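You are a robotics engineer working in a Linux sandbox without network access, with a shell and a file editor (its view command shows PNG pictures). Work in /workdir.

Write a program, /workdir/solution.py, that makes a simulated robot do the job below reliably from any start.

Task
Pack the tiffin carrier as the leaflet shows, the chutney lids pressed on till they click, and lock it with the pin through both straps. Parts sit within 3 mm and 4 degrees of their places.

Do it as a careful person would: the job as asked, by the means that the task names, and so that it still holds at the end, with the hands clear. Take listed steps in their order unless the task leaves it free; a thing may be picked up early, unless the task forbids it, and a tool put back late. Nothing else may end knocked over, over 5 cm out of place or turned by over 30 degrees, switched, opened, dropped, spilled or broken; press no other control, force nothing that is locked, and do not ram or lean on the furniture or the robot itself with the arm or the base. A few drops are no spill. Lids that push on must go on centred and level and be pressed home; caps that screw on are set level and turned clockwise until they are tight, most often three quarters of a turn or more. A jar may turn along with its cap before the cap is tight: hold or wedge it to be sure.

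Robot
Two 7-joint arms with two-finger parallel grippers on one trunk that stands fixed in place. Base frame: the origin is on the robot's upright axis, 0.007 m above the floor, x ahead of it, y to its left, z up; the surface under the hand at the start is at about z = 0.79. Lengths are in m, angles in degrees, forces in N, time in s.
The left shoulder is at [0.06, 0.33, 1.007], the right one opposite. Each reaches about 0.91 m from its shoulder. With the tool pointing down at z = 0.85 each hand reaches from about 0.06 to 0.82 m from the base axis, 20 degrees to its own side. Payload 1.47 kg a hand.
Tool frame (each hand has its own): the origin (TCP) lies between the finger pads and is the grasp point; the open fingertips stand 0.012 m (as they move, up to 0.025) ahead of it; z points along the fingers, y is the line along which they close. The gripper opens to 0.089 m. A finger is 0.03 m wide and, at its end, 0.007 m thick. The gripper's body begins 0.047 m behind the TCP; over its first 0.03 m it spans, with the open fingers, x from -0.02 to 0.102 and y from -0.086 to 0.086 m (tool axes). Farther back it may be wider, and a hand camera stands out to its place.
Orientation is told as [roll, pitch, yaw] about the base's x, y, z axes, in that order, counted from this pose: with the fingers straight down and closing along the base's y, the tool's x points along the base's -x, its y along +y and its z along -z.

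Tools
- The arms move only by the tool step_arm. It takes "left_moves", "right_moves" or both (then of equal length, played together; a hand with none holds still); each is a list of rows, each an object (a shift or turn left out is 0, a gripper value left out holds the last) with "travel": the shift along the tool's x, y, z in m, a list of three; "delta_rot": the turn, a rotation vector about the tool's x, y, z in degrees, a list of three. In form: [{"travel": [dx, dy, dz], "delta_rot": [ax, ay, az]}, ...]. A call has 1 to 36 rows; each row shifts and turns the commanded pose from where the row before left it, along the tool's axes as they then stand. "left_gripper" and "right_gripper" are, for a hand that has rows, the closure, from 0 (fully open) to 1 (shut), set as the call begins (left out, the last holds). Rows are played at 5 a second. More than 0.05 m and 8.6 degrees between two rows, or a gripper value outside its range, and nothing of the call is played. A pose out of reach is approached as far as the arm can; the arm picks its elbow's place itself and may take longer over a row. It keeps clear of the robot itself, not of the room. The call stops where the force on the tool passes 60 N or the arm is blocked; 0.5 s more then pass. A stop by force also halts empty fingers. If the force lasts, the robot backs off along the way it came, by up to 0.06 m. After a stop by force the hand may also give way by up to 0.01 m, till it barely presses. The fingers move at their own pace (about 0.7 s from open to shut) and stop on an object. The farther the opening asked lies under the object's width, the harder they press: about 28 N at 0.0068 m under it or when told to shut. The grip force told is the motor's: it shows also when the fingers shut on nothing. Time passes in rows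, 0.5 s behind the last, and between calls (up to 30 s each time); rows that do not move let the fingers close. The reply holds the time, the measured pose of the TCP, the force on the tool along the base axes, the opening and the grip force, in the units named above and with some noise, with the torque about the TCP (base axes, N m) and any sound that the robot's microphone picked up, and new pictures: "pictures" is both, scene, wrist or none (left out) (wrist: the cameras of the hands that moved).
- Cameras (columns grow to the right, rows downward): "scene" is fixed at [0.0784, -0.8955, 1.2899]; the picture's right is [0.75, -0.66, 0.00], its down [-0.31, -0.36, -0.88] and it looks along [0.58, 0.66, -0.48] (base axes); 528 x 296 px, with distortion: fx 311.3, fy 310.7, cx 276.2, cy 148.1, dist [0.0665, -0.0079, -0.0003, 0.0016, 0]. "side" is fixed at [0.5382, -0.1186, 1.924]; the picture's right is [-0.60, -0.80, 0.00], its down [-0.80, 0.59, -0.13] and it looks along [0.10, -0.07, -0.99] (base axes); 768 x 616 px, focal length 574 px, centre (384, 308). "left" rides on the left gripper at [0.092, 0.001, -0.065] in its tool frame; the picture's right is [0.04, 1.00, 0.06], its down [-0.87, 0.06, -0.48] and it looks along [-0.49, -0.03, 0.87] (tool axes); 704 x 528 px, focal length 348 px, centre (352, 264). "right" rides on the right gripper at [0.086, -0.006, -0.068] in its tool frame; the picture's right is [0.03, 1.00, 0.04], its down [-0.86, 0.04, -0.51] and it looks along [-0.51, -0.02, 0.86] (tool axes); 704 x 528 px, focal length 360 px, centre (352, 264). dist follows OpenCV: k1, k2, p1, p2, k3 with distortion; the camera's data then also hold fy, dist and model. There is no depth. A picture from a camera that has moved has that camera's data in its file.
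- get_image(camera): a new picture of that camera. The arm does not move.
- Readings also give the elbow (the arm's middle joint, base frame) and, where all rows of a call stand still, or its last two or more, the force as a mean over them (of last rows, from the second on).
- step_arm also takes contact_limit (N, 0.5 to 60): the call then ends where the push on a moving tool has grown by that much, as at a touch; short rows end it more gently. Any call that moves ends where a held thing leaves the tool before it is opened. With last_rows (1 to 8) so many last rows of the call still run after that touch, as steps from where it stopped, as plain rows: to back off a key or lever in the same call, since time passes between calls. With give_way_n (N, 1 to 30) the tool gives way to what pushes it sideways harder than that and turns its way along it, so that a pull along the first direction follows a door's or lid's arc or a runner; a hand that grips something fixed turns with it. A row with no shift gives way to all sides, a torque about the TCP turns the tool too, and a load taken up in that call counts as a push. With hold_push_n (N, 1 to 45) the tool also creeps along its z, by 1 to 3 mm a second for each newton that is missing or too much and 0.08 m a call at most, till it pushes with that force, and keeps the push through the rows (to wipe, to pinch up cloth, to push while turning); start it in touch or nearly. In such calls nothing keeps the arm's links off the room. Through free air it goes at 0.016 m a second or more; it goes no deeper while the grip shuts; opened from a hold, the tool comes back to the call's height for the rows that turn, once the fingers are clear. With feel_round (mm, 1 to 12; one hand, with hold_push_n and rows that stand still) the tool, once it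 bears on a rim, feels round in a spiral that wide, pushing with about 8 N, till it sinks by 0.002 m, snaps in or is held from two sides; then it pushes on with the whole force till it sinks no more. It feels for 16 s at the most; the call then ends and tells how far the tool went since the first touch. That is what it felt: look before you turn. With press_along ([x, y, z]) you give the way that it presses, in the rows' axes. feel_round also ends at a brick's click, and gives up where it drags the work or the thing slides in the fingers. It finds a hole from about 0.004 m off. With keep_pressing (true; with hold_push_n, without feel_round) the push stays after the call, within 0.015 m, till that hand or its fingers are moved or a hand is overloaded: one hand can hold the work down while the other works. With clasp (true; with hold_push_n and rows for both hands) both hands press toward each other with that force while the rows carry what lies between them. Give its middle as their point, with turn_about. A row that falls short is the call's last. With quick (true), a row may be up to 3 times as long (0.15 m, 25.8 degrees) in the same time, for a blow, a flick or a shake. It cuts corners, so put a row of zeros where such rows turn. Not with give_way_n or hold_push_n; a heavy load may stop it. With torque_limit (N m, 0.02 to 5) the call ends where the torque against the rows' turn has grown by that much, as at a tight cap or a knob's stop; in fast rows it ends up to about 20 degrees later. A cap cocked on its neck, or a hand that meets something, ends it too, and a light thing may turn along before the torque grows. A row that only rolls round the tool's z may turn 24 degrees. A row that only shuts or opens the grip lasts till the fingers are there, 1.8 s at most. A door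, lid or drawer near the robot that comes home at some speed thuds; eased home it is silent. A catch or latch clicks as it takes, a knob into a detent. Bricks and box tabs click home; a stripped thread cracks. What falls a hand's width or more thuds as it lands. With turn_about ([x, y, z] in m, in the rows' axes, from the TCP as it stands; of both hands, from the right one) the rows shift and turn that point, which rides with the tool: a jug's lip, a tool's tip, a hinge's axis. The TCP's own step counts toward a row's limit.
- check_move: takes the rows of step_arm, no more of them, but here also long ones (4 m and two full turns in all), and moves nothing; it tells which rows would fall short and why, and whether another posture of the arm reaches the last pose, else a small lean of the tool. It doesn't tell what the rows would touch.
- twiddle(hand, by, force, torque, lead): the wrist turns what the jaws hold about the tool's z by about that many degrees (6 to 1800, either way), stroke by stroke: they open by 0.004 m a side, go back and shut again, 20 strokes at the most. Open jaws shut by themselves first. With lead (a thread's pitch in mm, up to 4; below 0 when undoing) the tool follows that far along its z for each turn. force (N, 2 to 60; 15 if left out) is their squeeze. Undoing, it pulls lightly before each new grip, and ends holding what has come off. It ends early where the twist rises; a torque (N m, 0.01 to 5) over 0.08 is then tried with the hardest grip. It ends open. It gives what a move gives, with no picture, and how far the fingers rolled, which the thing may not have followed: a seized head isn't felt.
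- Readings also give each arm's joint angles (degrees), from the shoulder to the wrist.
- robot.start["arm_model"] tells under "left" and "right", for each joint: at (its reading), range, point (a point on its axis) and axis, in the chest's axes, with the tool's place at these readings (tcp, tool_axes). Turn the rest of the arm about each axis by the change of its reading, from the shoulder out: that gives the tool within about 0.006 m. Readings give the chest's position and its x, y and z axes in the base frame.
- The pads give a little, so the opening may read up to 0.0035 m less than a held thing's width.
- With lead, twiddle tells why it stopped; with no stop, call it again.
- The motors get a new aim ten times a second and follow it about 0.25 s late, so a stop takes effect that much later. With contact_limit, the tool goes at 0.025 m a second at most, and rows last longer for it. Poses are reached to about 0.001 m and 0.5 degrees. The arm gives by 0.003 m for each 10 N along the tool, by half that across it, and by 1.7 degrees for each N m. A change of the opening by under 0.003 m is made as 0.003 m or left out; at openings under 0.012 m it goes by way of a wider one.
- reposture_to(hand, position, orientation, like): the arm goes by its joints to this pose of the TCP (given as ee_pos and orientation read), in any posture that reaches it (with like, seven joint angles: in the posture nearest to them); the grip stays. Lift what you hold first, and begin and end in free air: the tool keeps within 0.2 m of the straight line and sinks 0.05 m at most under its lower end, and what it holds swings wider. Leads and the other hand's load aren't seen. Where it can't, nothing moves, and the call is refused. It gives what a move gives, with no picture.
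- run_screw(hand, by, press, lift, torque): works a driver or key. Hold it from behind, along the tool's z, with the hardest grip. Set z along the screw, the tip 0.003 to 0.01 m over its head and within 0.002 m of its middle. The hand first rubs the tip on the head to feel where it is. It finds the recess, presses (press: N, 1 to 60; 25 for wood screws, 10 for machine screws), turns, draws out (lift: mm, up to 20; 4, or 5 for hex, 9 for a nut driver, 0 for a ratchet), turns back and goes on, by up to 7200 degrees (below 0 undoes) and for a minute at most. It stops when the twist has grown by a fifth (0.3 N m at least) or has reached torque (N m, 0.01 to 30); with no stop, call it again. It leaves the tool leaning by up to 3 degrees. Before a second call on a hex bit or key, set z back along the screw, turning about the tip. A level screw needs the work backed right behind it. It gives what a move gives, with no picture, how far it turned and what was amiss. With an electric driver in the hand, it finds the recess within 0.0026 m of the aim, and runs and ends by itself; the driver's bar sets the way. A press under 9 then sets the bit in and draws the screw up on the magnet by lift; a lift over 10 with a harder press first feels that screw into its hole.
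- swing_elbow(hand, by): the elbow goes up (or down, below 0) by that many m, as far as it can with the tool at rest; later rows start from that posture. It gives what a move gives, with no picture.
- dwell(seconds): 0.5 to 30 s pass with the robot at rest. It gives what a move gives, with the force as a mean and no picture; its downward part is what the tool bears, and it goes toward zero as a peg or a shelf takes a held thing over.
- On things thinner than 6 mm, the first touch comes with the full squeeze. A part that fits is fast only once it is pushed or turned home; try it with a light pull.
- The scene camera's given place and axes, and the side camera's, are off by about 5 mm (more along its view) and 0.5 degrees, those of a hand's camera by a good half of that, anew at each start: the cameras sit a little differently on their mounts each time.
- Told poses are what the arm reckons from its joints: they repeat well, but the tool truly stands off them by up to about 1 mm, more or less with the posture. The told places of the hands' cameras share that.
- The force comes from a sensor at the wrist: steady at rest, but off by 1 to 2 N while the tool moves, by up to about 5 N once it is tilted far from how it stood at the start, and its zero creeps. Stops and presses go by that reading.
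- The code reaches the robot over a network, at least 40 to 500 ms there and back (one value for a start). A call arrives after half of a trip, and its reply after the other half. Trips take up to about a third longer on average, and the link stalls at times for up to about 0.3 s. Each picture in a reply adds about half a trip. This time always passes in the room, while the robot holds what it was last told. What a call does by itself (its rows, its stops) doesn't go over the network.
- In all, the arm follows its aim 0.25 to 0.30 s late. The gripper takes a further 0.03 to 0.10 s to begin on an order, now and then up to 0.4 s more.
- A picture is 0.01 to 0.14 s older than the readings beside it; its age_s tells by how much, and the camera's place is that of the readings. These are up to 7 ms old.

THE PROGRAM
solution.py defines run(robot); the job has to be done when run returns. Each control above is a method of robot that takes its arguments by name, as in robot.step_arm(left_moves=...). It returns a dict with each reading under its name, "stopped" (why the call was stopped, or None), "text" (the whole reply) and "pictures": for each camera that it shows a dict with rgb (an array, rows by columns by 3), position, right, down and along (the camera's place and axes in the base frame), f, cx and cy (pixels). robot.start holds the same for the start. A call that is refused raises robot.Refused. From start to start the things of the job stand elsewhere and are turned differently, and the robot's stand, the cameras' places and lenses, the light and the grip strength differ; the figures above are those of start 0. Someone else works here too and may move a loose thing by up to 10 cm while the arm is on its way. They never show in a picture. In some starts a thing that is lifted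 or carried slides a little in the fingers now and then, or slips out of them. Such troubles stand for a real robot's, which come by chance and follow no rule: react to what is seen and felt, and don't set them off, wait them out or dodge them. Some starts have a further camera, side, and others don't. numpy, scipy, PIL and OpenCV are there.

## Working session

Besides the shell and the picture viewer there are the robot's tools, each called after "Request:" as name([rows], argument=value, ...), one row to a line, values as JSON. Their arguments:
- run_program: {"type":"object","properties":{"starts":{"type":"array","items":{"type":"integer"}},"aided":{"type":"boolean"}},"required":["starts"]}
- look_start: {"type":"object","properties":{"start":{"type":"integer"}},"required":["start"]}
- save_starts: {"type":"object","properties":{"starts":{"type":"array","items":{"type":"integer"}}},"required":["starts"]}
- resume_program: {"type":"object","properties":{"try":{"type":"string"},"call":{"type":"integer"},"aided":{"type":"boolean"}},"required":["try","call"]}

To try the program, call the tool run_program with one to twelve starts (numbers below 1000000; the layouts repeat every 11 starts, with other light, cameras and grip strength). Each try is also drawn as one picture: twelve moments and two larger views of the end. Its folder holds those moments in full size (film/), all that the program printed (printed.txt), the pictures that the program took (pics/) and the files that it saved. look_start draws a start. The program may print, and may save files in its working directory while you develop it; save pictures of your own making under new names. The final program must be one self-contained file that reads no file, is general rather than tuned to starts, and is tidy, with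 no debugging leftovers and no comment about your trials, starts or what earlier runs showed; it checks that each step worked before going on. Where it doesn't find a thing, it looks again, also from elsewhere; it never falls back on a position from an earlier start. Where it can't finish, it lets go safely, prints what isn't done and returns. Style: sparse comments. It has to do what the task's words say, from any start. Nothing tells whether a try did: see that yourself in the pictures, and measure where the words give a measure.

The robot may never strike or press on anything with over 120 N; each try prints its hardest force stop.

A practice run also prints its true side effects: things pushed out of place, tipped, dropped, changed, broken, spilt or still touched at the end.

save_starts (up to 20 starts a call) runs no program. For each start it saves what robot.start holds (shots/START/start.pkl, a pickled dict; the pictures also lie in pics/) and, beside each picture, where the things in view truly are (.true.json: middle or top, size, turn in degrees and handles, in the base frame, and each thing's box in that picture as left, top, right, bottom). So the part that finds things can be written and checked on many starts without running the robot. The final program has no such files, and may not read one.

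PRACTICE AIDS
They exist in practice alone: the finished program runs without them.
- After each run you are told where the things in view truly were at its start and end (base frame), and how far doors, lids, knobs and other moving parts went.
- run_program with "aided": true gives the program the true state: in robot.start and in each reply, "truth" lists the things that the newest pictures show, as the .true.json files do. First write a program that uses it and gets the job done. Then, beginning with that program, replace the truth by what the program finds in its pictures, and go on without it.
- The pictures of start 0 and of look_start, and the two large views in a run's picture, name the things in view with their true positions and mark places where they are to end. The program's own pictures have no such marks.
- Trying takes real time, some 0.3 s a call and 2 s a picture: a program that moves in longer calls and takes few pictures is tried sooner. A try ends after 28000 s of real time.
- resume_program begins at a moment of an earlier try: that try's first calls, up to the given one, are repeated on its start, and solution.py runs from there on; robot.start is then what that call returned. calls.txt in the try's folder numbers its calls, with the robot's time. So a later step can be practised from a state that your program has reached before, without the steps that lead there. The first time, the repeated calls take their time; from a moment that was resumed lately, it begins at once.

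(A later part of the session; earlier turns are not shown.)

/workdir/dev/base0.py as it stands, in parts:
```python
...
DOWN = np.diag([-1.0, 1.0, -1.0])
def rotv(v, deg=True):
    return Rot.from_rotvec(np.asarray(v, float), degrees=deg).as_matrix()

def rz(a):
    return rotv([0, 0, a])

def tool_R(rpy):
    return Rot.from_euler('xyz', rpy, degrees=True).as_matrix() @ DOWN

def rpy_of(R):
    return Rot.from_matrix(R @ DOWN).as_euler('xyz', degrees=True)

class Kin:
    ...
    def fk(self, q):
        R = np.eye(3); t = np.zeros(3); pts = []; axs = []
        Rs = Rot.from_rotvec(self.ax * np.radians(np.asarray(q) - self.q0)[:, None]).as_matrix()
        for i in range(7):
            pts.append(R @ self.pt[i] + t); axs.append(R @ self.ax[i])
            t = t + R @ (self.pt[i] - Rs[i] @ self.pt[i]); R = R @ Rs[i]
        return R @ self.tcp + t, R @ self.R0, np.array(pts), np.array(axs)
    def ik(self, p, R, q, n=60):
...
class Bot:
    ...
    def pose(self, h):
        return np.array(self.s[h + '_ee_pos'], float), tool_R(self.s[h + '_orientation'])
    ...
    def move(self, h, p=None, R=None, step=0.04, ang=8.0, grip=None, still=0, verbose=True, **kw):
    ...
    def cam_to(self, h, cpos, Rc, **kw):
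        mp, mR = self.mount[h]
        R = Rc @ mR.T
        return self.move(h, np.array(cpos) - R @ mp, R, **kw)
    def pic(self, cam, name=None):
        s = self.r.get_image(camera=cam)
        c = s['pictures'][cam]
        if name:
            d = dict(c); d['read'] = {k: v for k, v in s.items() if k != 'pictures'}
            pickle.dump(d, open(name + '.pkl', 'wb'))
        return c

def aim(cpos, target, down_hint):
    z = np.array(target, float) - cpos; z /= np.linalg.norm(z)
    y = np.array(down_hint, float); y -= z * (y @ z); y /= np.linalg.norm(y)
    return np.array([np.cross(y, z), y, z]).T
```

View /workdir/v/a.png

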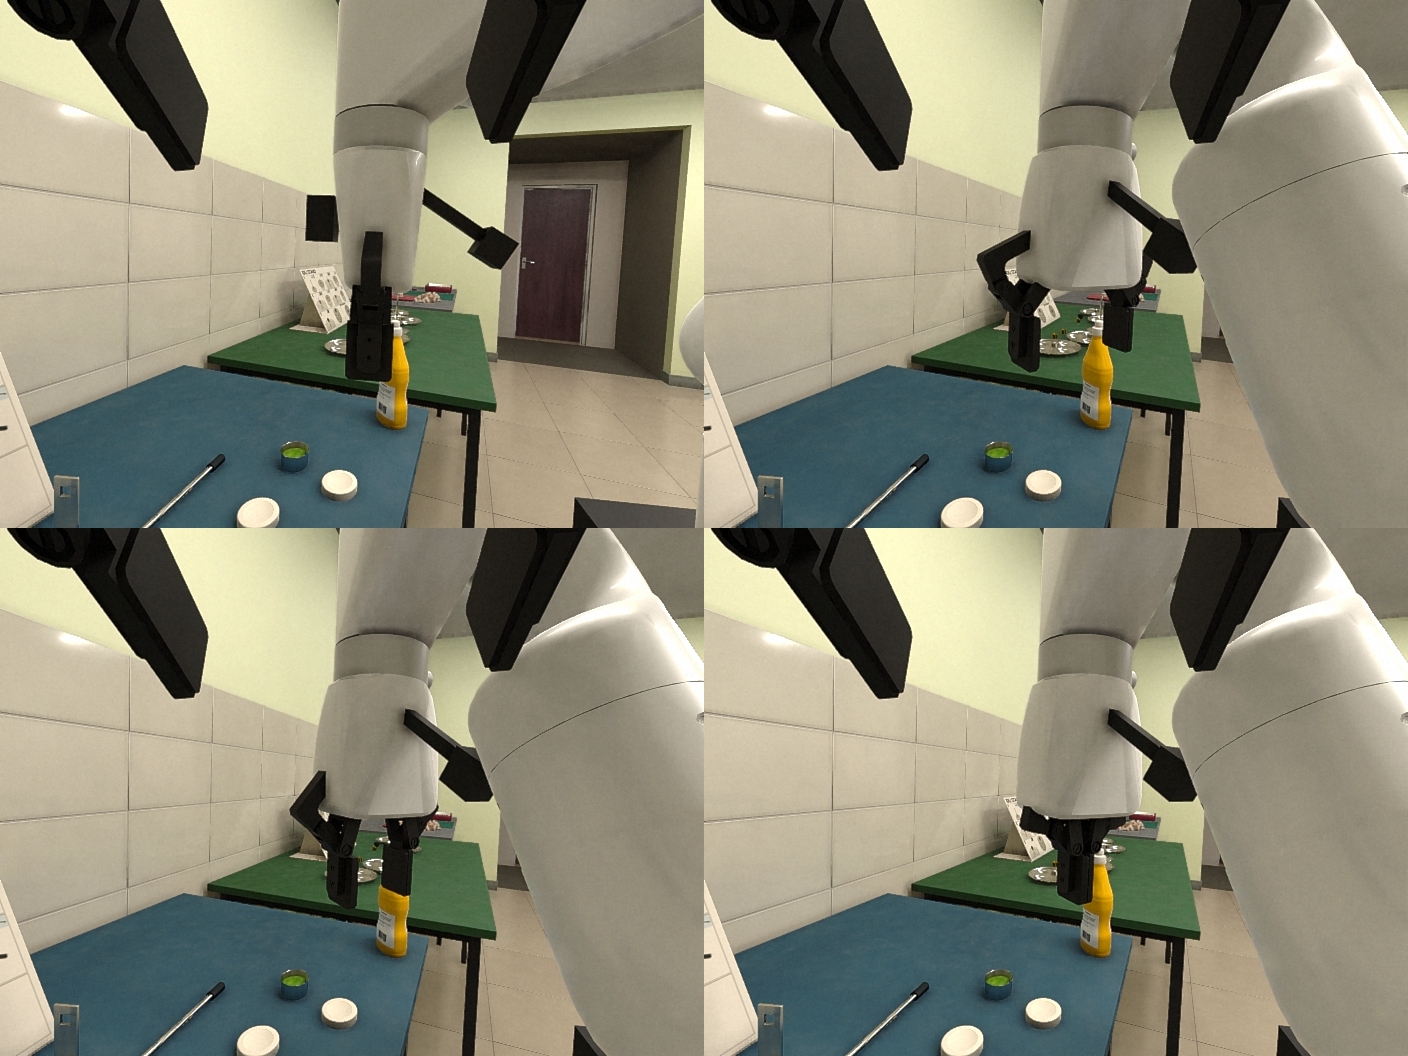

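View /workdir/v/b.png

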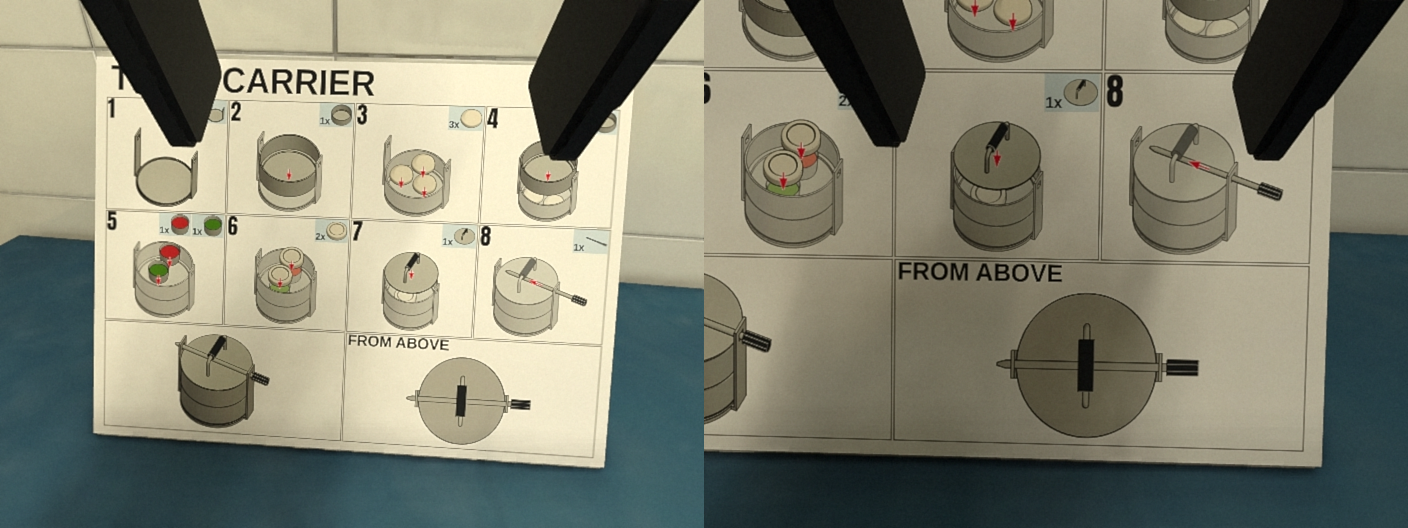

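```bash
cd /workdir/dev; cat >> base0.py <<'E'

SH = {'left': np.array([0.06, 0.33, 1.007]), 'right': np.array([0.06, -0.33, 1.007])}
def azim(h, p):
    return math.degrees(math.atan2(p[1] - SH[h][1], p[0] - SH[h][0]))

def split(R):
    z = R[:, 2]; ax = np.cross([0, 0, -1.0], z); s = np.linalg.norm(ax)
    t = ax / s * math.degrees(math.atan2(s, -z[2])) if s > 1e-9 else np.zeros(3)
    M = rotv(t).T @ R @ DOWN
    return math.degrees(math.atan2(M[1, 0], M[0, 0])), t

def join(yaw, t=(0, 0, 0)):
    return rotv(t) @ rz(yaw) @ DOWN

def canon(k, h, p, R):
    az = azim(h, p); yaw, _ = split(R); rel = (yaw - az) % 360
    best = None
    for sg in (1, -1):
        q = np.array([az * np.sign(k.ax[0][2]), 20, 0, 90, 0, 70, sg * (180 - rel)])
        e = np.linalg.norm(k.fk(q)[1] - join(yaw))
        if best is None or e < best[0]: best = (e, q)
    return k.ik(np.array(p, float), R, best[1])

def repo(b, h, p, R):
    k = Kin(b.r.start['arm_model'][h], np.array(b.r.start['chest position']), b.r.start['chest axes'])
    q, e = canon(k, h, p, R)
    try:
        b.s = b.r.reposture_to(hand=h, position=list(map(float, p)), orientation=rpy_of(R).tolist(), like=q.tolist())
    except b.r.Refused as ex:
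        print('refused', ex, q.round(0), e); return False
    pm, Rm = b.pose(h)
    print('repo', h, q.round(0), round(e, 4), '->', b.s[h + '_joint angles'], ((pm - p) * 1000).round(1), b.s['t'])
    b.cmd[h] = (np.array(p, float), R)
    return True

def cam_pose(b, h, cpos, Rc):
    mp, mR = b.mount[h]
    R = Rc @ mR.T
    return np.array(cpos) - R @ mp, R
E
cat > e1.py <<'E'

def run(robot):
    b = Bot(robot)
    BL = np.array([0.92, 0.019, .714]); BR = np.array([.861, -.375, .714]); TL = np.array([1.0665, -.005, .966])
    ex = BR - BL; ey = TL - BL; n = np.cross(ex, ey); n /= np.linalg.norm(n)
    t0 = time.time()
    repo(b, 'right', [0.5, -0.33, 1.05], join(180))
    repo(b, 'left', [0.5, 0.33, 1.05], join(180))
    print(b.s['text'])
    b.move('right', [0.6, -0.2, 1.0], join(270))
    cp = np.array([0.6, -0.02, 1.04])
    b.cam_to('left', cp + [0, 0.1, 0], aim(cp, [0.6, -0.2, 1.06], [0, 0, -1]))
    b.cam_to('left', cp, aim(cp, [0.6, -0.2, 1.06], [0, 0, -1]))
    b.pic('left', 'g_front0')
    for g in (0.35, 0.5, 0.9):
        b.move('right', grip=g, still=3)
        b.pic('left', 'g_front%d' % (g * 100))
    b.move('right', [0.6, -0.2, 1.0], join(180), grip=0.5)
    b.pic('left', 'g_side')
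    b.move('left', [0.4, 0.33, 1.05], join(180))
    b.move('right', [0.6, -0.3, 1.05], join(180), grip=0)
    for i, (u, v, d) in enumerate([(.5, .5, .28), (.62, .72, .15), (.15, .45, .16), (.38, .45, .15), (.75, .45, .15), (.25, .72, .18), (.3, .15, .17)]):
        t = BL + u * ex + v * ey
        m = n + [0, -0.3 * (1 - u), 0.35]; m /= np.linalg.norm(m)
        cp = t + d * m
        b.cam_to('right', cp, aim(cp, t - 0.02 * ey / .29, -ey))
        b.pic('right', 'leaf%d' % i)
    print('real', time.time() - t0)
E
cat base0.py e1.py > ../solution.py
```

```text
(no output)
```

Request:
run_program(starts=[9], aided=true)

```text
start 9: the program ran to its end; ended at 51 s after 30 calls; force stops 0; side effects: the hand isn't clear of tiffin lid; picture: runs/004_start9/film.png
truly, at the start (base frame, m): tiffin frame middle [0.751, -0.21, 0.774], turned -88.0 degrees; tiffin tin middle [0.573, -0.045, 0.738], turned 165.0 degrees; tiffin tin middle [0.555, -0.228, 0.738], turned 153.0 degrees; idli middle [0.795, 0.188, 0.728], turned -155.0 degrees; idli middle [0.735, 0.226, 0.728], turned 47.0 degrees; idli middle [0.737, 0.135, 0.728], turned -96.0 degrees; mint chutney pot middle [0.576, -0.515, 0.727], turned 178.0 degrees; tomato chutney pot middle [0.493, -0.339, 0.727], turned 149.0 degrees; tiffin lid middle [0.774, -0.037, 0.739], turned -84.0 degrees; locking pin middle [0.713, -0.412, 0.719], turned -101.0 degrees; chutney pot lid middle [0.593, -0.394, 0.72], turned -149.0 degrees; chutney pot lid middle [0.495, -0.47, 0.72], turned 129.0 degrees; steel tumbler middle [0.588, 0.165, 0.761], turned -79.0 degrees; washing-up liquid middle [0.413, -0.685, 0.821], turned -56.0 degrees; steel idli dish middle [0.75, 0.176, 0.724], turned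 170.0 degrees
truly, at the end (base frame, m): tiffin frame middle [0.735, -0.348, 0.774], turned -93.0 degrees; tiffin tin middle [0.573, -0.045, 0.738], turned 165.0 degrees; tiffin tin middle [0.555, -0.228, 0.738], turned 153.0 degrees; idli middle [0.795, 0.188, 0.728], turned -155.0 degrees; idli middle [0.735, 0.226, 0.728], turned 47.0 degrees; idli middle [0.737, 0.135, 0.728], turned -96.0 degrees; mint chutney pot middle [0.576, -0.515, 0.727], turned 178.0 degrees; tomato chutney pot middle [0.493, -0.339, 0.727], turned 149.0 degrees; tiffin lid middle [0.774, -0.037, 0.739], turned -84.0 degrees; locking pin middle [0.697, -0.5, 0.719], turned -101.0 degrees; chutney pot lid middle [0.593, -0.394, 0.72], turned -149.0 degrees; chutney pot lid middle [0.495, -0.47, 0.72], turned 129.0 degrees; leaflet middle [0.979, -0.194, 0.844], turned -99.0 degrees; steel idli dish middle [0.75, 0.176, 0.724], turned 170.0 degrees; steel tumbler middle [0.588, 0.165, 0.761], turned -79.0 degrees; cream cleaner middle [0.91, 0.266, 0.817], turned 42.0 degrees
, 112.7, -139.6] F [-0.9, 0.5, 0.6] w 0.0889 0.2 t 15.4
left to [ 0.5952 -0.1291  1.0007] err mm [ 0.1  0.2 -0.9] deg [ 0.17 -0.03 -0.12] stop None q [25.1, 52.0, -1.0, 91.1, 130.7, 102.5, -140.7] F [-1.4, 0.6, 0.2] w 0.0889 0.0 t 16.9
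right to [ 0.6 -0.2  1. ] err mm [ 0.1  0.3 -0.5] deg [0.  0.1 0. ] stop None q [4.5, 16.0, 10.6, 91.6, -3.0, 72.8, -74.4] F [-0.2, -0.2, -0.1] w 0.0581 0.0 t 19.2
right to [ 0.6 -0.2  1. ] err mm [ 0.1  0.3 -0.5] deg [0.  0.1 0. ] stop None q [4.5, 16.0, 10.6, 91.6, -3.0, 72.8, -74.4] F [-0.3, -0.1, 0.1] w 0.0448 0.0 t 21.4
right to [ 0.6 -0.2  1. ] err mm [ 0.1  0.3 -0.5] deg [0.  0.1 0. ] stop None q [4.5, 16.0, 10.6, 91.6, -3.0, 72.8, -74.4] F [-0.3, -0.1, -0.2] w 0.008 0.0 t 24.0
right to [ 0.6 -0.2  1. ] err mm [ 0.2 -0.4 -0.6] deg [ 0.1  0.1 -0.1] stop None q [12.2, 15.7, 1.4, 91.7, -0.3, 72.6, 13.8] F [-0.4, 0.1, 0.0] w 0.0441 0.0 t 27.6
left to [0.4  0.33 1.05] err mm [ 0.4 -0.3  0. ] deg [0.2 0.  0. ] stop None q [-9.7, -27.4, 7.8, 129.1, 3.5, 78.1, -3.4] F [0.2, 0.0, -0.5] w 0.0889 0.0 t 33.1
right to [ 0.6  -0.3   1.05] err mm [-0.4  0.   0.2] deg [0.1 0.1 0.2] stop None q [5.2, 12.4, -2.3, 87.9, 0.6, 79.8, 2.6] F [0.0, 0.4, 0.3] w 0.0889 0.0 t 34.6
right to [ 0.797  -0.1838  0.937 ] err mm [ 0.1  1.7 -1.2] deg [ 0.03  0.16 -0.  ] stop None q [49.0, 51.9, -48.7, 103.1, -5.0, -27.3, 50.3] F [-1.1, -0.1, -0.6] w 0.0889 0.0 t 37.4
right to [ 0.9082 -0.2314  0.8986] err mm [ 0.2 -1.  -0.9] deg [-0.18  0.05  0.02] stop None q [20.9, 65.6, -29.4, 65.6, -15.3, -11.7, 49.3] F [-0.7, -0.9, -0.7] w 0.0889 0.0 t 39.5
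right to [ 0.8895 -0.0495  0.8381] err mm [-0.7  1.6  0. ] deg [ 0.02 -0.15  0.13] stop None q [34.5, 82.3, -40.6, 48.0, -1.3, -5.5, 56.5] F [-0.4, 0.3, 0.4] w 0.0889 0.1 t 41.8
right to [ 0.8823 -0.1348  0.8308] err mm [ 0.1  0.1 -0.5] deg [ 0.04 -0.33  0.2 ] stop None q [33.7, 75.6, -39.5, 65.3, -3.0, -15.5, 53.6] F [-0.7, -0.3, -0.2] w 0.0889 0.0 t 43.6
right to [ 0.8613 -0.2738  0.8303] err mm [-0.3  0.1 -0.8] deg [-0.06  0.1  -0.14] stop None q [29.1, 69.4, -42.2, 81.8, -10.5, -26.2, 56.0] F [-0.9, -0.2, -0.2] w 0.0889 0.1 t 45.7
right to [ 0.9104 -0.0949  0.9206] err mm [-0.1 -0.  -0.4] deg [ 0.06  0.01 -0.02] stop None q [27.9, 71.3, -30.5, 50.9, -11.3, -2.4, 52.2] F [-0.8, -0.3, -0.4] w 0.0889 0.1 t 48.1
right to [ 0.8304 -0.099   0.7697] err mm [-0.4 -0.1 -0.4] deg [-0.12 -0.06 -0.08] stop None q [46.8, 82.6, -49.1, 76.1, 6.1, -23.1, 60.5] F [-0.8, 0.1, 0.1] w 0.0889 0.0 t 50.5
real 33.509907245635986
```

```bash
cd /workdir; head -c 2200 runs/004_start9/printed.txt; cat > /tmp/a.py <<'E'
exec(open('/workdir/dev/base0.py').read())
L=lambda n: pickle.load(open(f'/workdir/runs/004_start9/{n}.pkl','rb'))
def proj(c,P):
    d=P-c['position']; z=d@c['along']
    return np.stack([c['cx']+c['f']*(d@c['right'])/z, c['cy']+c['f']*(d@c['down'])/z],-1)
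def rect(c,o,ex,ey,w,h,res):
    u,v=np.meshgrid(np.arange(w)*res,np.arange(h)*res)
    uv=proj(c,o+u[...,None]*ex+v[...,None]*ey).astype(np.float32)-.5
    return cv2.remap(c['rgb'][...,::-1],uv[...,0],uv[...,1],cv2.INTER_CUBIC)
ims=[]
for n in ('g_front0','g_front35','g_front50','g_front90','g_side'):
    c=L(n); p=np.array(c['read']['right_ee_pos']); R=tool_R(c['read']['right_orientation'])
    if n=='g_side': ex=R[:,0]; nn=R[:,1]; off=0
    else: ex=R[:,1]; nn=R[:,0]; off=.012*np.sign((c['position']-p)@nn)
    im=rect(c,p-.11*ex-.16*R[:,2]+nn*off,ex,R[:,2],440,400,.0005)
    im=(255*(im/255.)**.55).astype(np.uint8)
    for x in range(-100,101,20): cv2.line(im,(220+2*x,0),(220+2*x,400),(0,0,255) if x==0 else (255,200,0),1)
    for z in range(-160,41,20): cv2.line(im,(0,320+2*z),(440,320+2*z),(0,0,255) if z==0 else (255,200,0),1)
    ims.append(im)
ims.append(ims[0]*0)
cv2.imwrite('/workdir/v/a.png',np.vstack([np.hstack(ims[:3]),np.hstack(ims[3:])]))
cv2.imwrite('/workdir/v/b.png',np.vstack([np.hstack([L(f'leaf{i}')['rgb'][...,::-1] for i in r]) for r in ((1,2),(3,5))]))
E
python3 /tmp/a.py
```

```text
repo right [ -0.  -8.  -0. 112.  -0.  76.  -0.] 0.0001 -> [-2.2, -7.7, 2.0, 111.7, 0.3, 75.9, -0.2] [ 0.3  0.  -0.2] 3.9
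repo left [  0.  -8.   0. 112.   0.  76.  -0.] 0.0001 -> [4.4, -7.7, -4.0, 111.6, -0.8, 76.1, 0.7] [-0.1  0.  -0.1] 7.8
t: 7.8
left_ee_pos: [0.4999, 0.33, 1.0499]
left_orientation: [-0.2, -0.1, -180.0]
left_wrist_force: [0.0, -0.3, 0.3]
left_moment: [0.04, 0.0, 0.0]
left_gripper_width: 0.0889
left_grasp_force: 0.1
left_joint angles: [4.4, -7.7, -4.0, 111.6, -0.8, 76.1, 0.7]
left_elbow: [0.073, 0.3328, 1.304]
right_ee_pos: [0.5002, -0.3301, 1.0498]
right_orientation: [-0.1, 0.1, 179.9]
right_wrist_force: [0.0, 0.0, 0.3]
right_moment: [0.01, 0.0, 0.01]
right_gripper_width: 0.0889
right_grasp_force: 0.1
right_joint angles: [-2.2, -7.7, 2.0, 111.7, 0.3, 75.9, -0.1]
right_elbow: [0.0729, -0.3291, 1.3039]
chest position: [-0.0001, 0.0, 1.0071]
chest axes: [[1.0, 0.0, 0.0], [0.0, 1.0, 0.0], [0.0, 0.0, 1.0]]
right to [ 0.6 -0.2  1. ] err mm [-0.2  0.2 -1.1] deg [ 0.   0.2 -0.1] stop None q [4.5, 16.0, 10.6, 91.7, -3.0, 72.8, -74.4] F [-0.6, 0.2, 0.3] w 0.0889 0.0 t 11.0
left to [ 0.5952 -0.0291  1.0007] err mm [-0.1  0.2  0.4] deg [ 0.17 -0.03 -0.12] stop None q [19.2, 47.1, -6.4, 101.2, 125.2, 112.7, -139.6] F [-0.9, 0.5, 0.6] w 0.0889 0.2 t 15.4
left to [ 0.5952 -0.1291  1.0007] err mm [ 0.1  0.2 -0.9] deg [ 0.17 -0.03 -0.12] stop None q [25.1, 52.0, -1.0, 91.1, 130.7, 102.5, -140.7] F [-1.4, 0.6, 0.2] w 0.0889 0.0 t 16.9
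right to [ 0.6 -0.2  1. ] err mm [ 0.1  0.3 -0.5] deg [0.  0.1 0. ] stop None q [4.5, 16.0, 10.6, 91.6, -3.0, 72.8, -74.4] F [-0.2, -0.2, -0.1] w 0.0581 0.0 t 19.2
right to [ 0.6 -0.2  1. ] err mm [ 0.1  0.3 -0.5] deg [0.  0.1 0. ] stop None q [4.5, 16.0, 10.6, 91.6, -3.0, 72.8, -74.4] F [-0.3, -0.1, 0.1] w 0.0448 0.0 t 21.4
right to [ 0.6 -0.2  1. ] err mm [ 0.1  0.3 -0.5] deg [0.  0.1 0. ] stop None q [4.5, 16.0, 10.6, 91.6, -3.0, 72.8, -74.4] F [-0.3, -0.1, -0.2] w 0.008 0.0 t 24.0
right to [ 0.6 -0.2  1. ] err mm [ 0.2 -0.4 -0.6] deg [ 0.1  0.1 -0.1] stop None q [12.2, 15.7, 1.4, 91.7, -0.3, 72.6, 13.8] F [-0.4, 0.1, 0.0] w 0.0441 0.0 t 27.6
left to [0.4  0.33 1.05] err mm [ 0.4 -0.3  0. ] deg [0.2 0.  0. ] stop None q [-9.7, -Traceback (most recent call last):
  File "/tmp/a.py", line 12, in <module>
    c=L(n); p=np.array(c['read']['right_ee_pos']); R=tool_R(c['read']['right_orientation'])
                       ~~~~~~~~~^^^^^^^^^^^^^^^^
KeyError: 'right_ee_pos'
```

View /workdir/v/a.png

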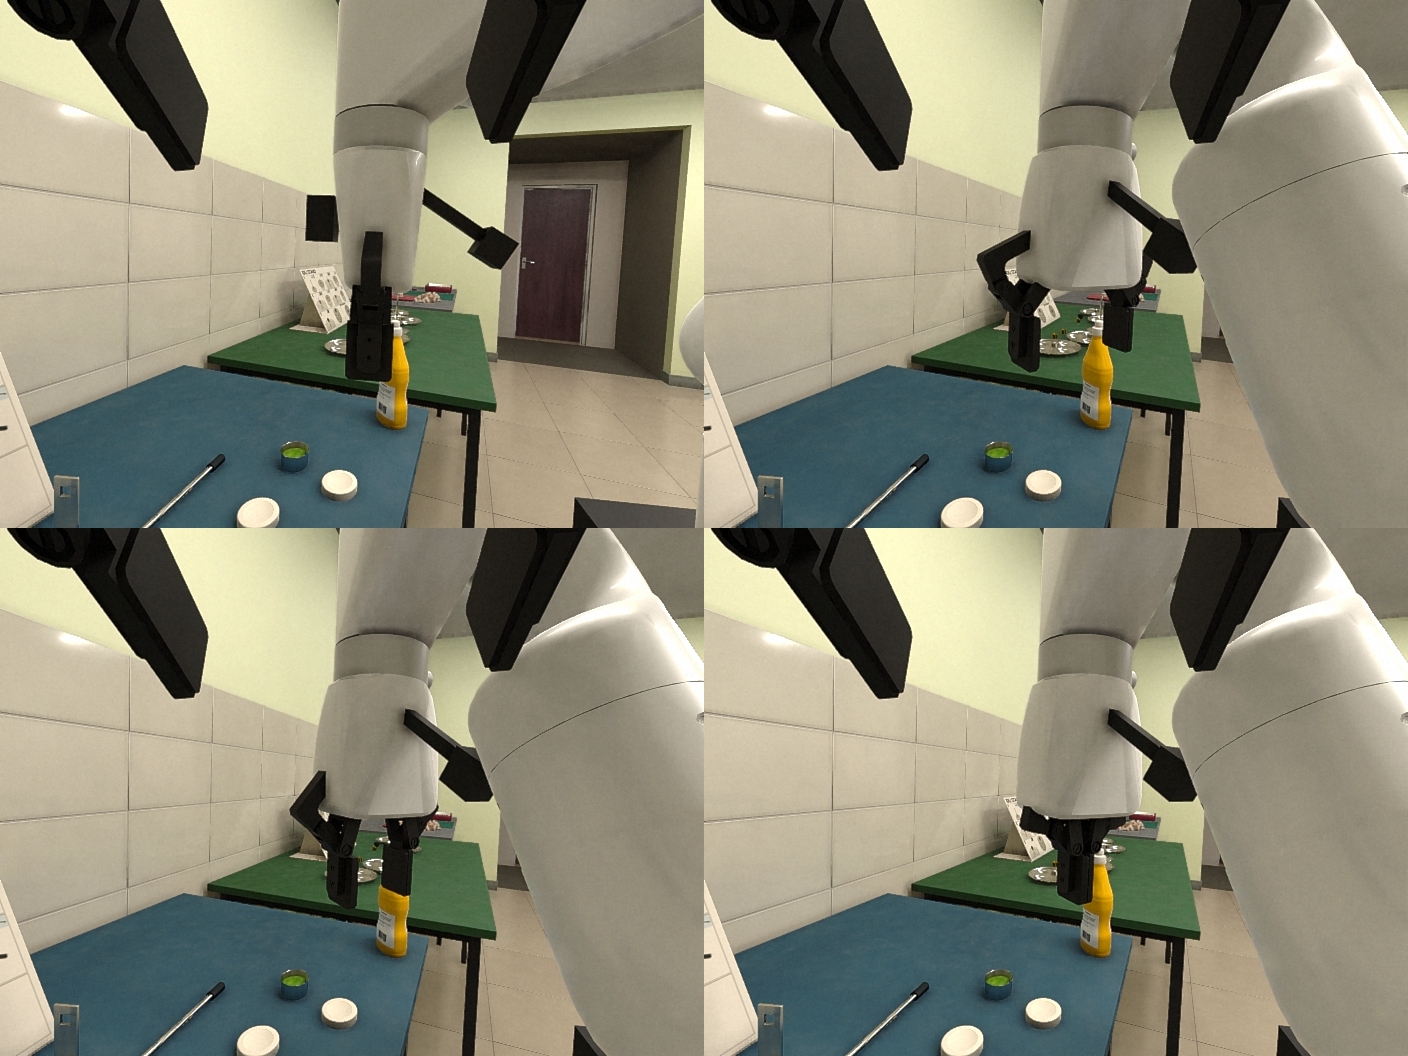

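View /workdir/v/b.png

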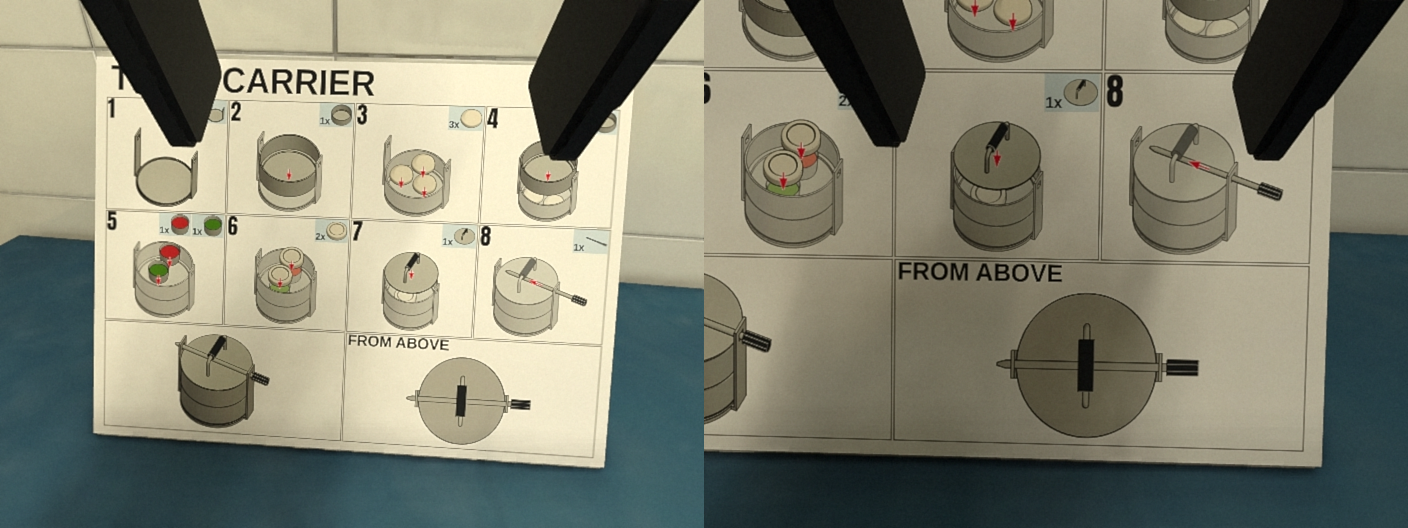

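```bash
cd /workdir; sed -i "s/p=np.array(c\['read'\]\['right_ee_pos'\]); R=tool_R(c\['read'\]\['right_orientation'\])/p=np.array([.6001,-.1997,.9995]); R=join(180 if n=='g_side' else 270)/" /tmp/a.py; echo "print({k:str(v)[:300] for k,v in c['read'].items()})" >> /tmp/a.py; python3 /tmp/a.py
```

```text
{'stopped': 'None', 'text': 'taken', 'taken': '', 'truth': "[{'name': 'tiffin frame', 'centre': [0.751, -0.21, 0.774], 'size': [0.14, 0.129, 0.121], 'yaw': -88.0, 'tilt': 0, 'foot_top_z': [0.714, 0.834]}, {'name': 'tiffin tin', 'centre': [0.573, -0.045, 0.738], 'size': [0.129, 0.129, 0.049], 'yaw': 165.0, 'tilt': 0, 'foot_top_z': [0.714, 0.762]}, {'name': 't"}
```

View /workdir/v/a.png

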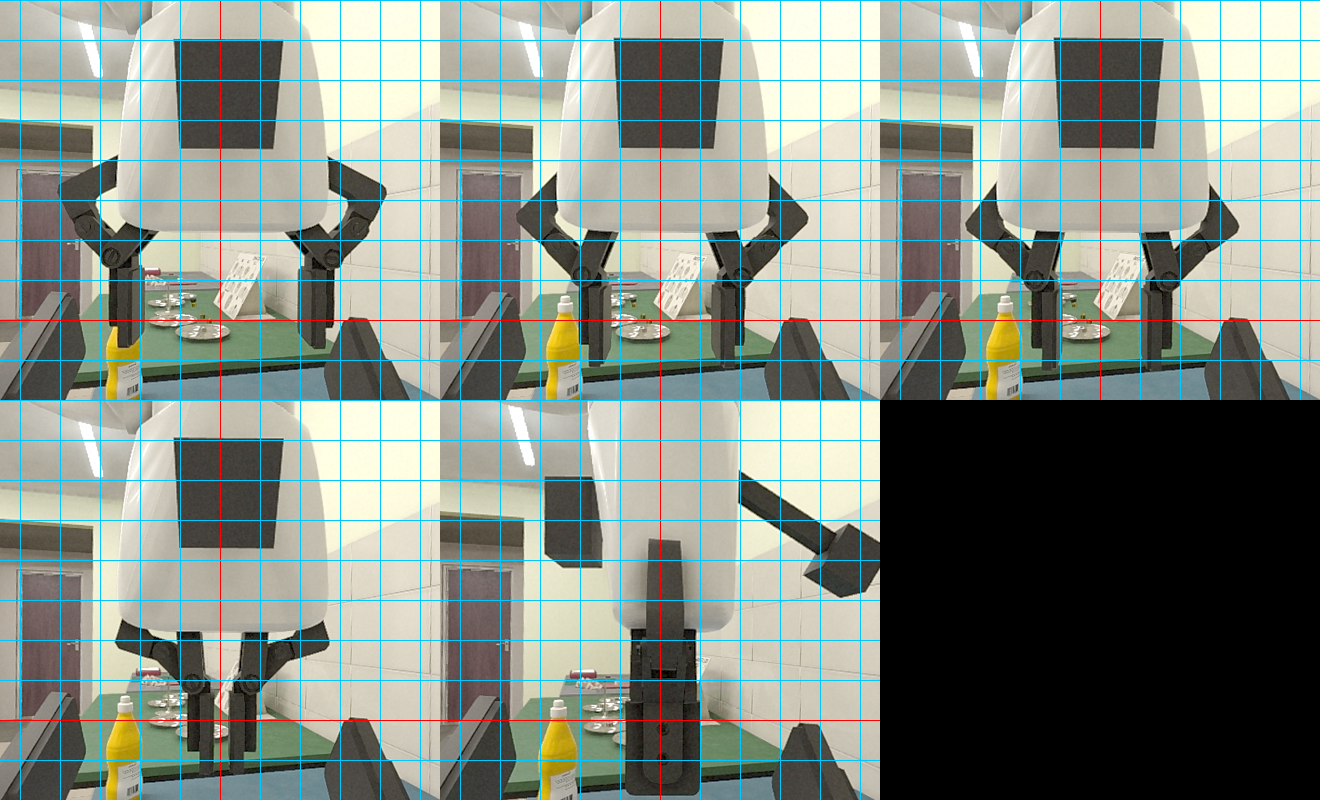

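View /workdir/v/b.png

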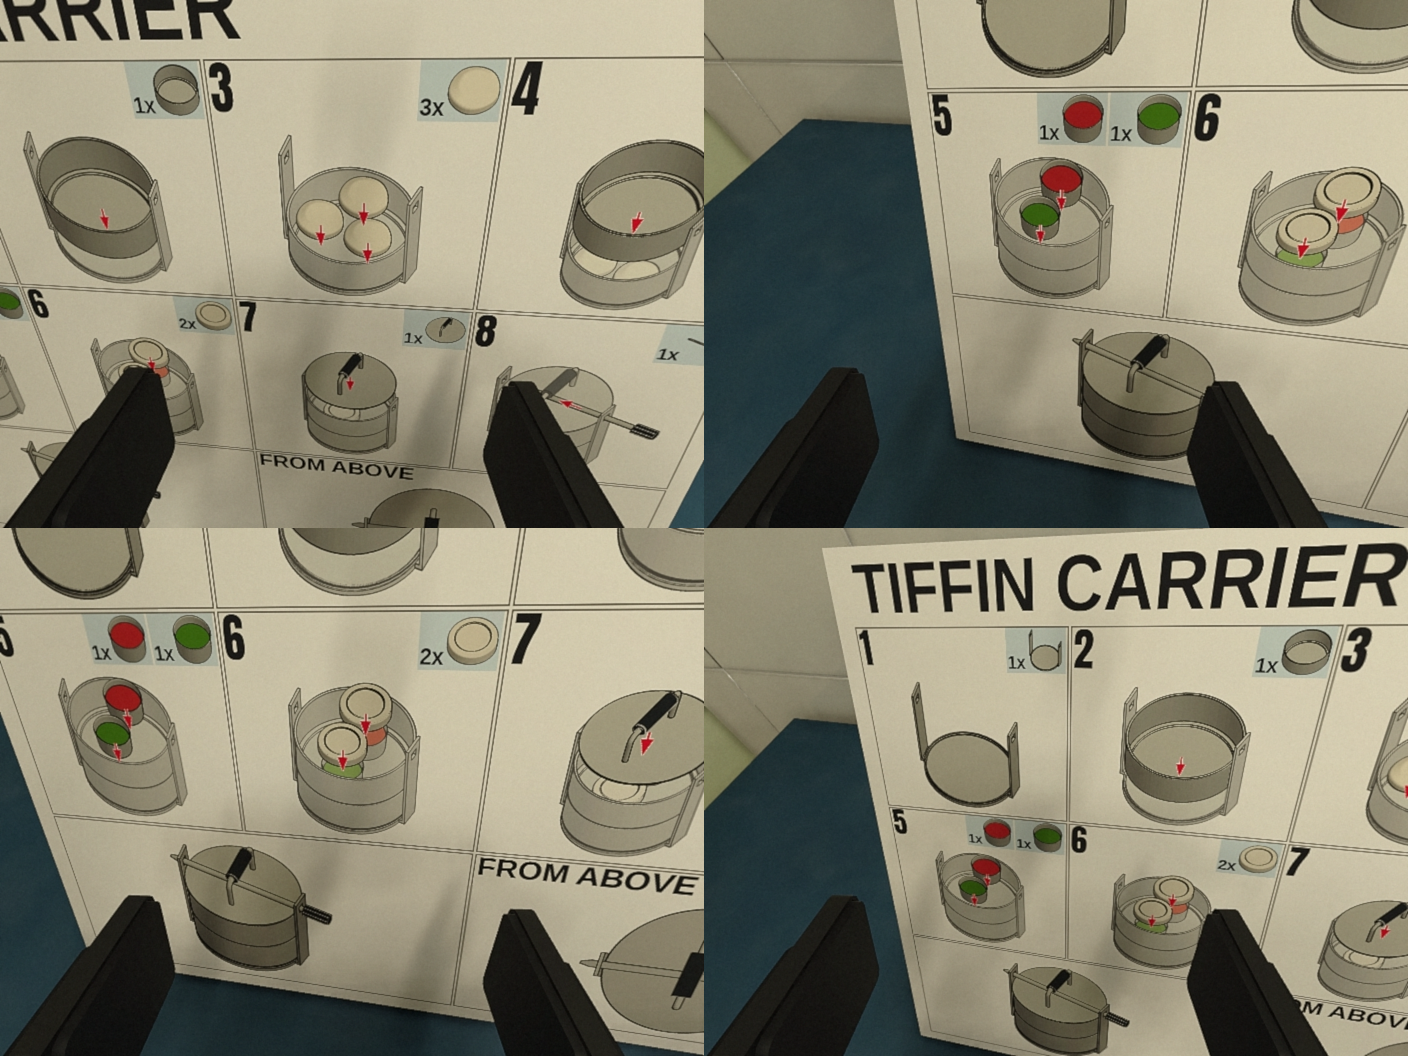

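```bash
cd /workdir; cat > dev/util.py <<'E'
exec(open('/workdir/dev/base0.py').read())
def proj(c,P):
    d=np.asarray(P)-c['position']; z=d@c['along']
    return np.stack([c['cx']-.5+c['f']*(d@c['right'])/z, c['cy']-.5+c['f']*(d@c['down'])/z],-1)
def rect(c,o,ex,ey,w,h,res):
    u,v=np.meshgrid(np.arange(w)*res,np.arange(h)*res)
    uv=proj(c,o+u[...,None]*ex+v[...,None]*ey).astype(np.float32)
    return cv2.remap(np.ascontiguousarray(c['rgb'][...,::-1]),uv[...,0],uv[...,1],cv2.INTER_CUBIC)
def ray(c,u,v): return c['right']*(u+.5-c['cx'])/c['f']+c['down']*(v+.5-c['cy'])/c['f']+c['along']
def hit(c,u,v,z):
    d=ray(c,u,v); return c['position']+d*(z-c['position'][2])/d[2]
def tri(obs):
    A=np.zeros((3,3)); b=np.zeros(3)
    for c,u,v in obs:
        d=ray(c,u,v); d/=np.linalg.norm(d); M=np.eye(3)-np.outer(d,d); A+=M; b+=M@c['position']
    return np.linalg.solve(A,b)
E
cat > /tmp/a.py <<'E'
exec(open('/workdir/dev/util.py').read())
from scipy.optimize import minimize
L=lambda n: pickle.load(open(f'/workdir/runs/004_start9/{n}.pkl','rb'))
C=[L(f'leaf{i}') for i in range(7)]
p1=tri([(C[1],200,59),(C[5],1343-704,625-528)])
p2=tri([(C[2],1195-704,90),(C[3],220,610-528),(C[5],1068-704,824-528),(C[1],22,286)])
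p3=tri([(C[3],475,852-528),(C[1],256,451)])
p4=tri([(C[2],953-704,295),(C[3],54,815-528),(C[5],910-704,928-528)])
p5=tri([(C[2],1165-704,317),(C[3],245,831-528),(C[5],1067-704,959-528)])
p6=tri([(C[1],234,298),(C[3],511,608-528),(C[5],1259-704,843-528)])
P=np.array([p1,p2,p3,p4,p5,p6]); print(P)
o=P.mean(0); n=np.linalg.svd(P-o)[2][2]; print((P-o)@n*1000)
ex=p3-p4; ex-=n*(ex@n); ex/=np.linalg.norm(ex); ey=np.cross(n,ex); ey*=-np.sign(ey[2])
print((P-p6)@ex,(P-p6)@ey)
o=p6-n*((p6-o)@n)
W=.096;H=.088;res=.00014
def pan(c,i,j): return rect(c,o+ex*W*i+ey*H*j,ex,ey,int(W/res),int(H/res),res)
ims={3:pan(C[1],0,-1),5:pan(C[2],-2,0),6:pan(C[3],-1,0),2:pan(C[1],-1,-1),1:pan(C[5],-2,-1),4:pan(C[1],1,-1),7:pan(C[4],0,0),8:pan(C[4],1,0)}
for k,v in ims.items(): cv2.imwrite(f'/workdir/v/panel{k}.png',v)
cv2.imwrite('/workdir/v/a.png',np.vstack([np.hstack([ims[3],ims[5]]),np.hstack([ims[6],ims[2]])]))
c=pickle.load(open(f'/workdir/runs/003_start9/leaf7.pkl','rb'))
cv2.imwrite('/workdir/v/b.png',np.vstack([np.hstack([ims[1],ims[8]]),rect(c,o+ey*H,ex,ey,2*int(W/res),int(H/res),res)]))
E
python3 /tmp/a.py
```

```text
[[ 1.01107428 -0.19880095  0.94680659]
 [ 0.9857447  -0.09999806  0.87236664]
 [ 0.9297375  -0.18600695  0.79767092]
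 [ 0.96456156  0.00442873  0.79335551]
 [ 0.94505311 -0.0928197   0.79857452]
 [ 0.97426102 -0.18961174  0.86769941]]
[-1.00996103 -1.95002322 -0.84856048  2.03221366 -2.38465983  4.1609909 ]
[ 0.00410313 -0.0901921   0.00282706 -0.19079316 -0.09158485  0.        ] [-0.08748731 -0.00350857  0.08286278  0.08286278  0.08105196  0.        ]
```

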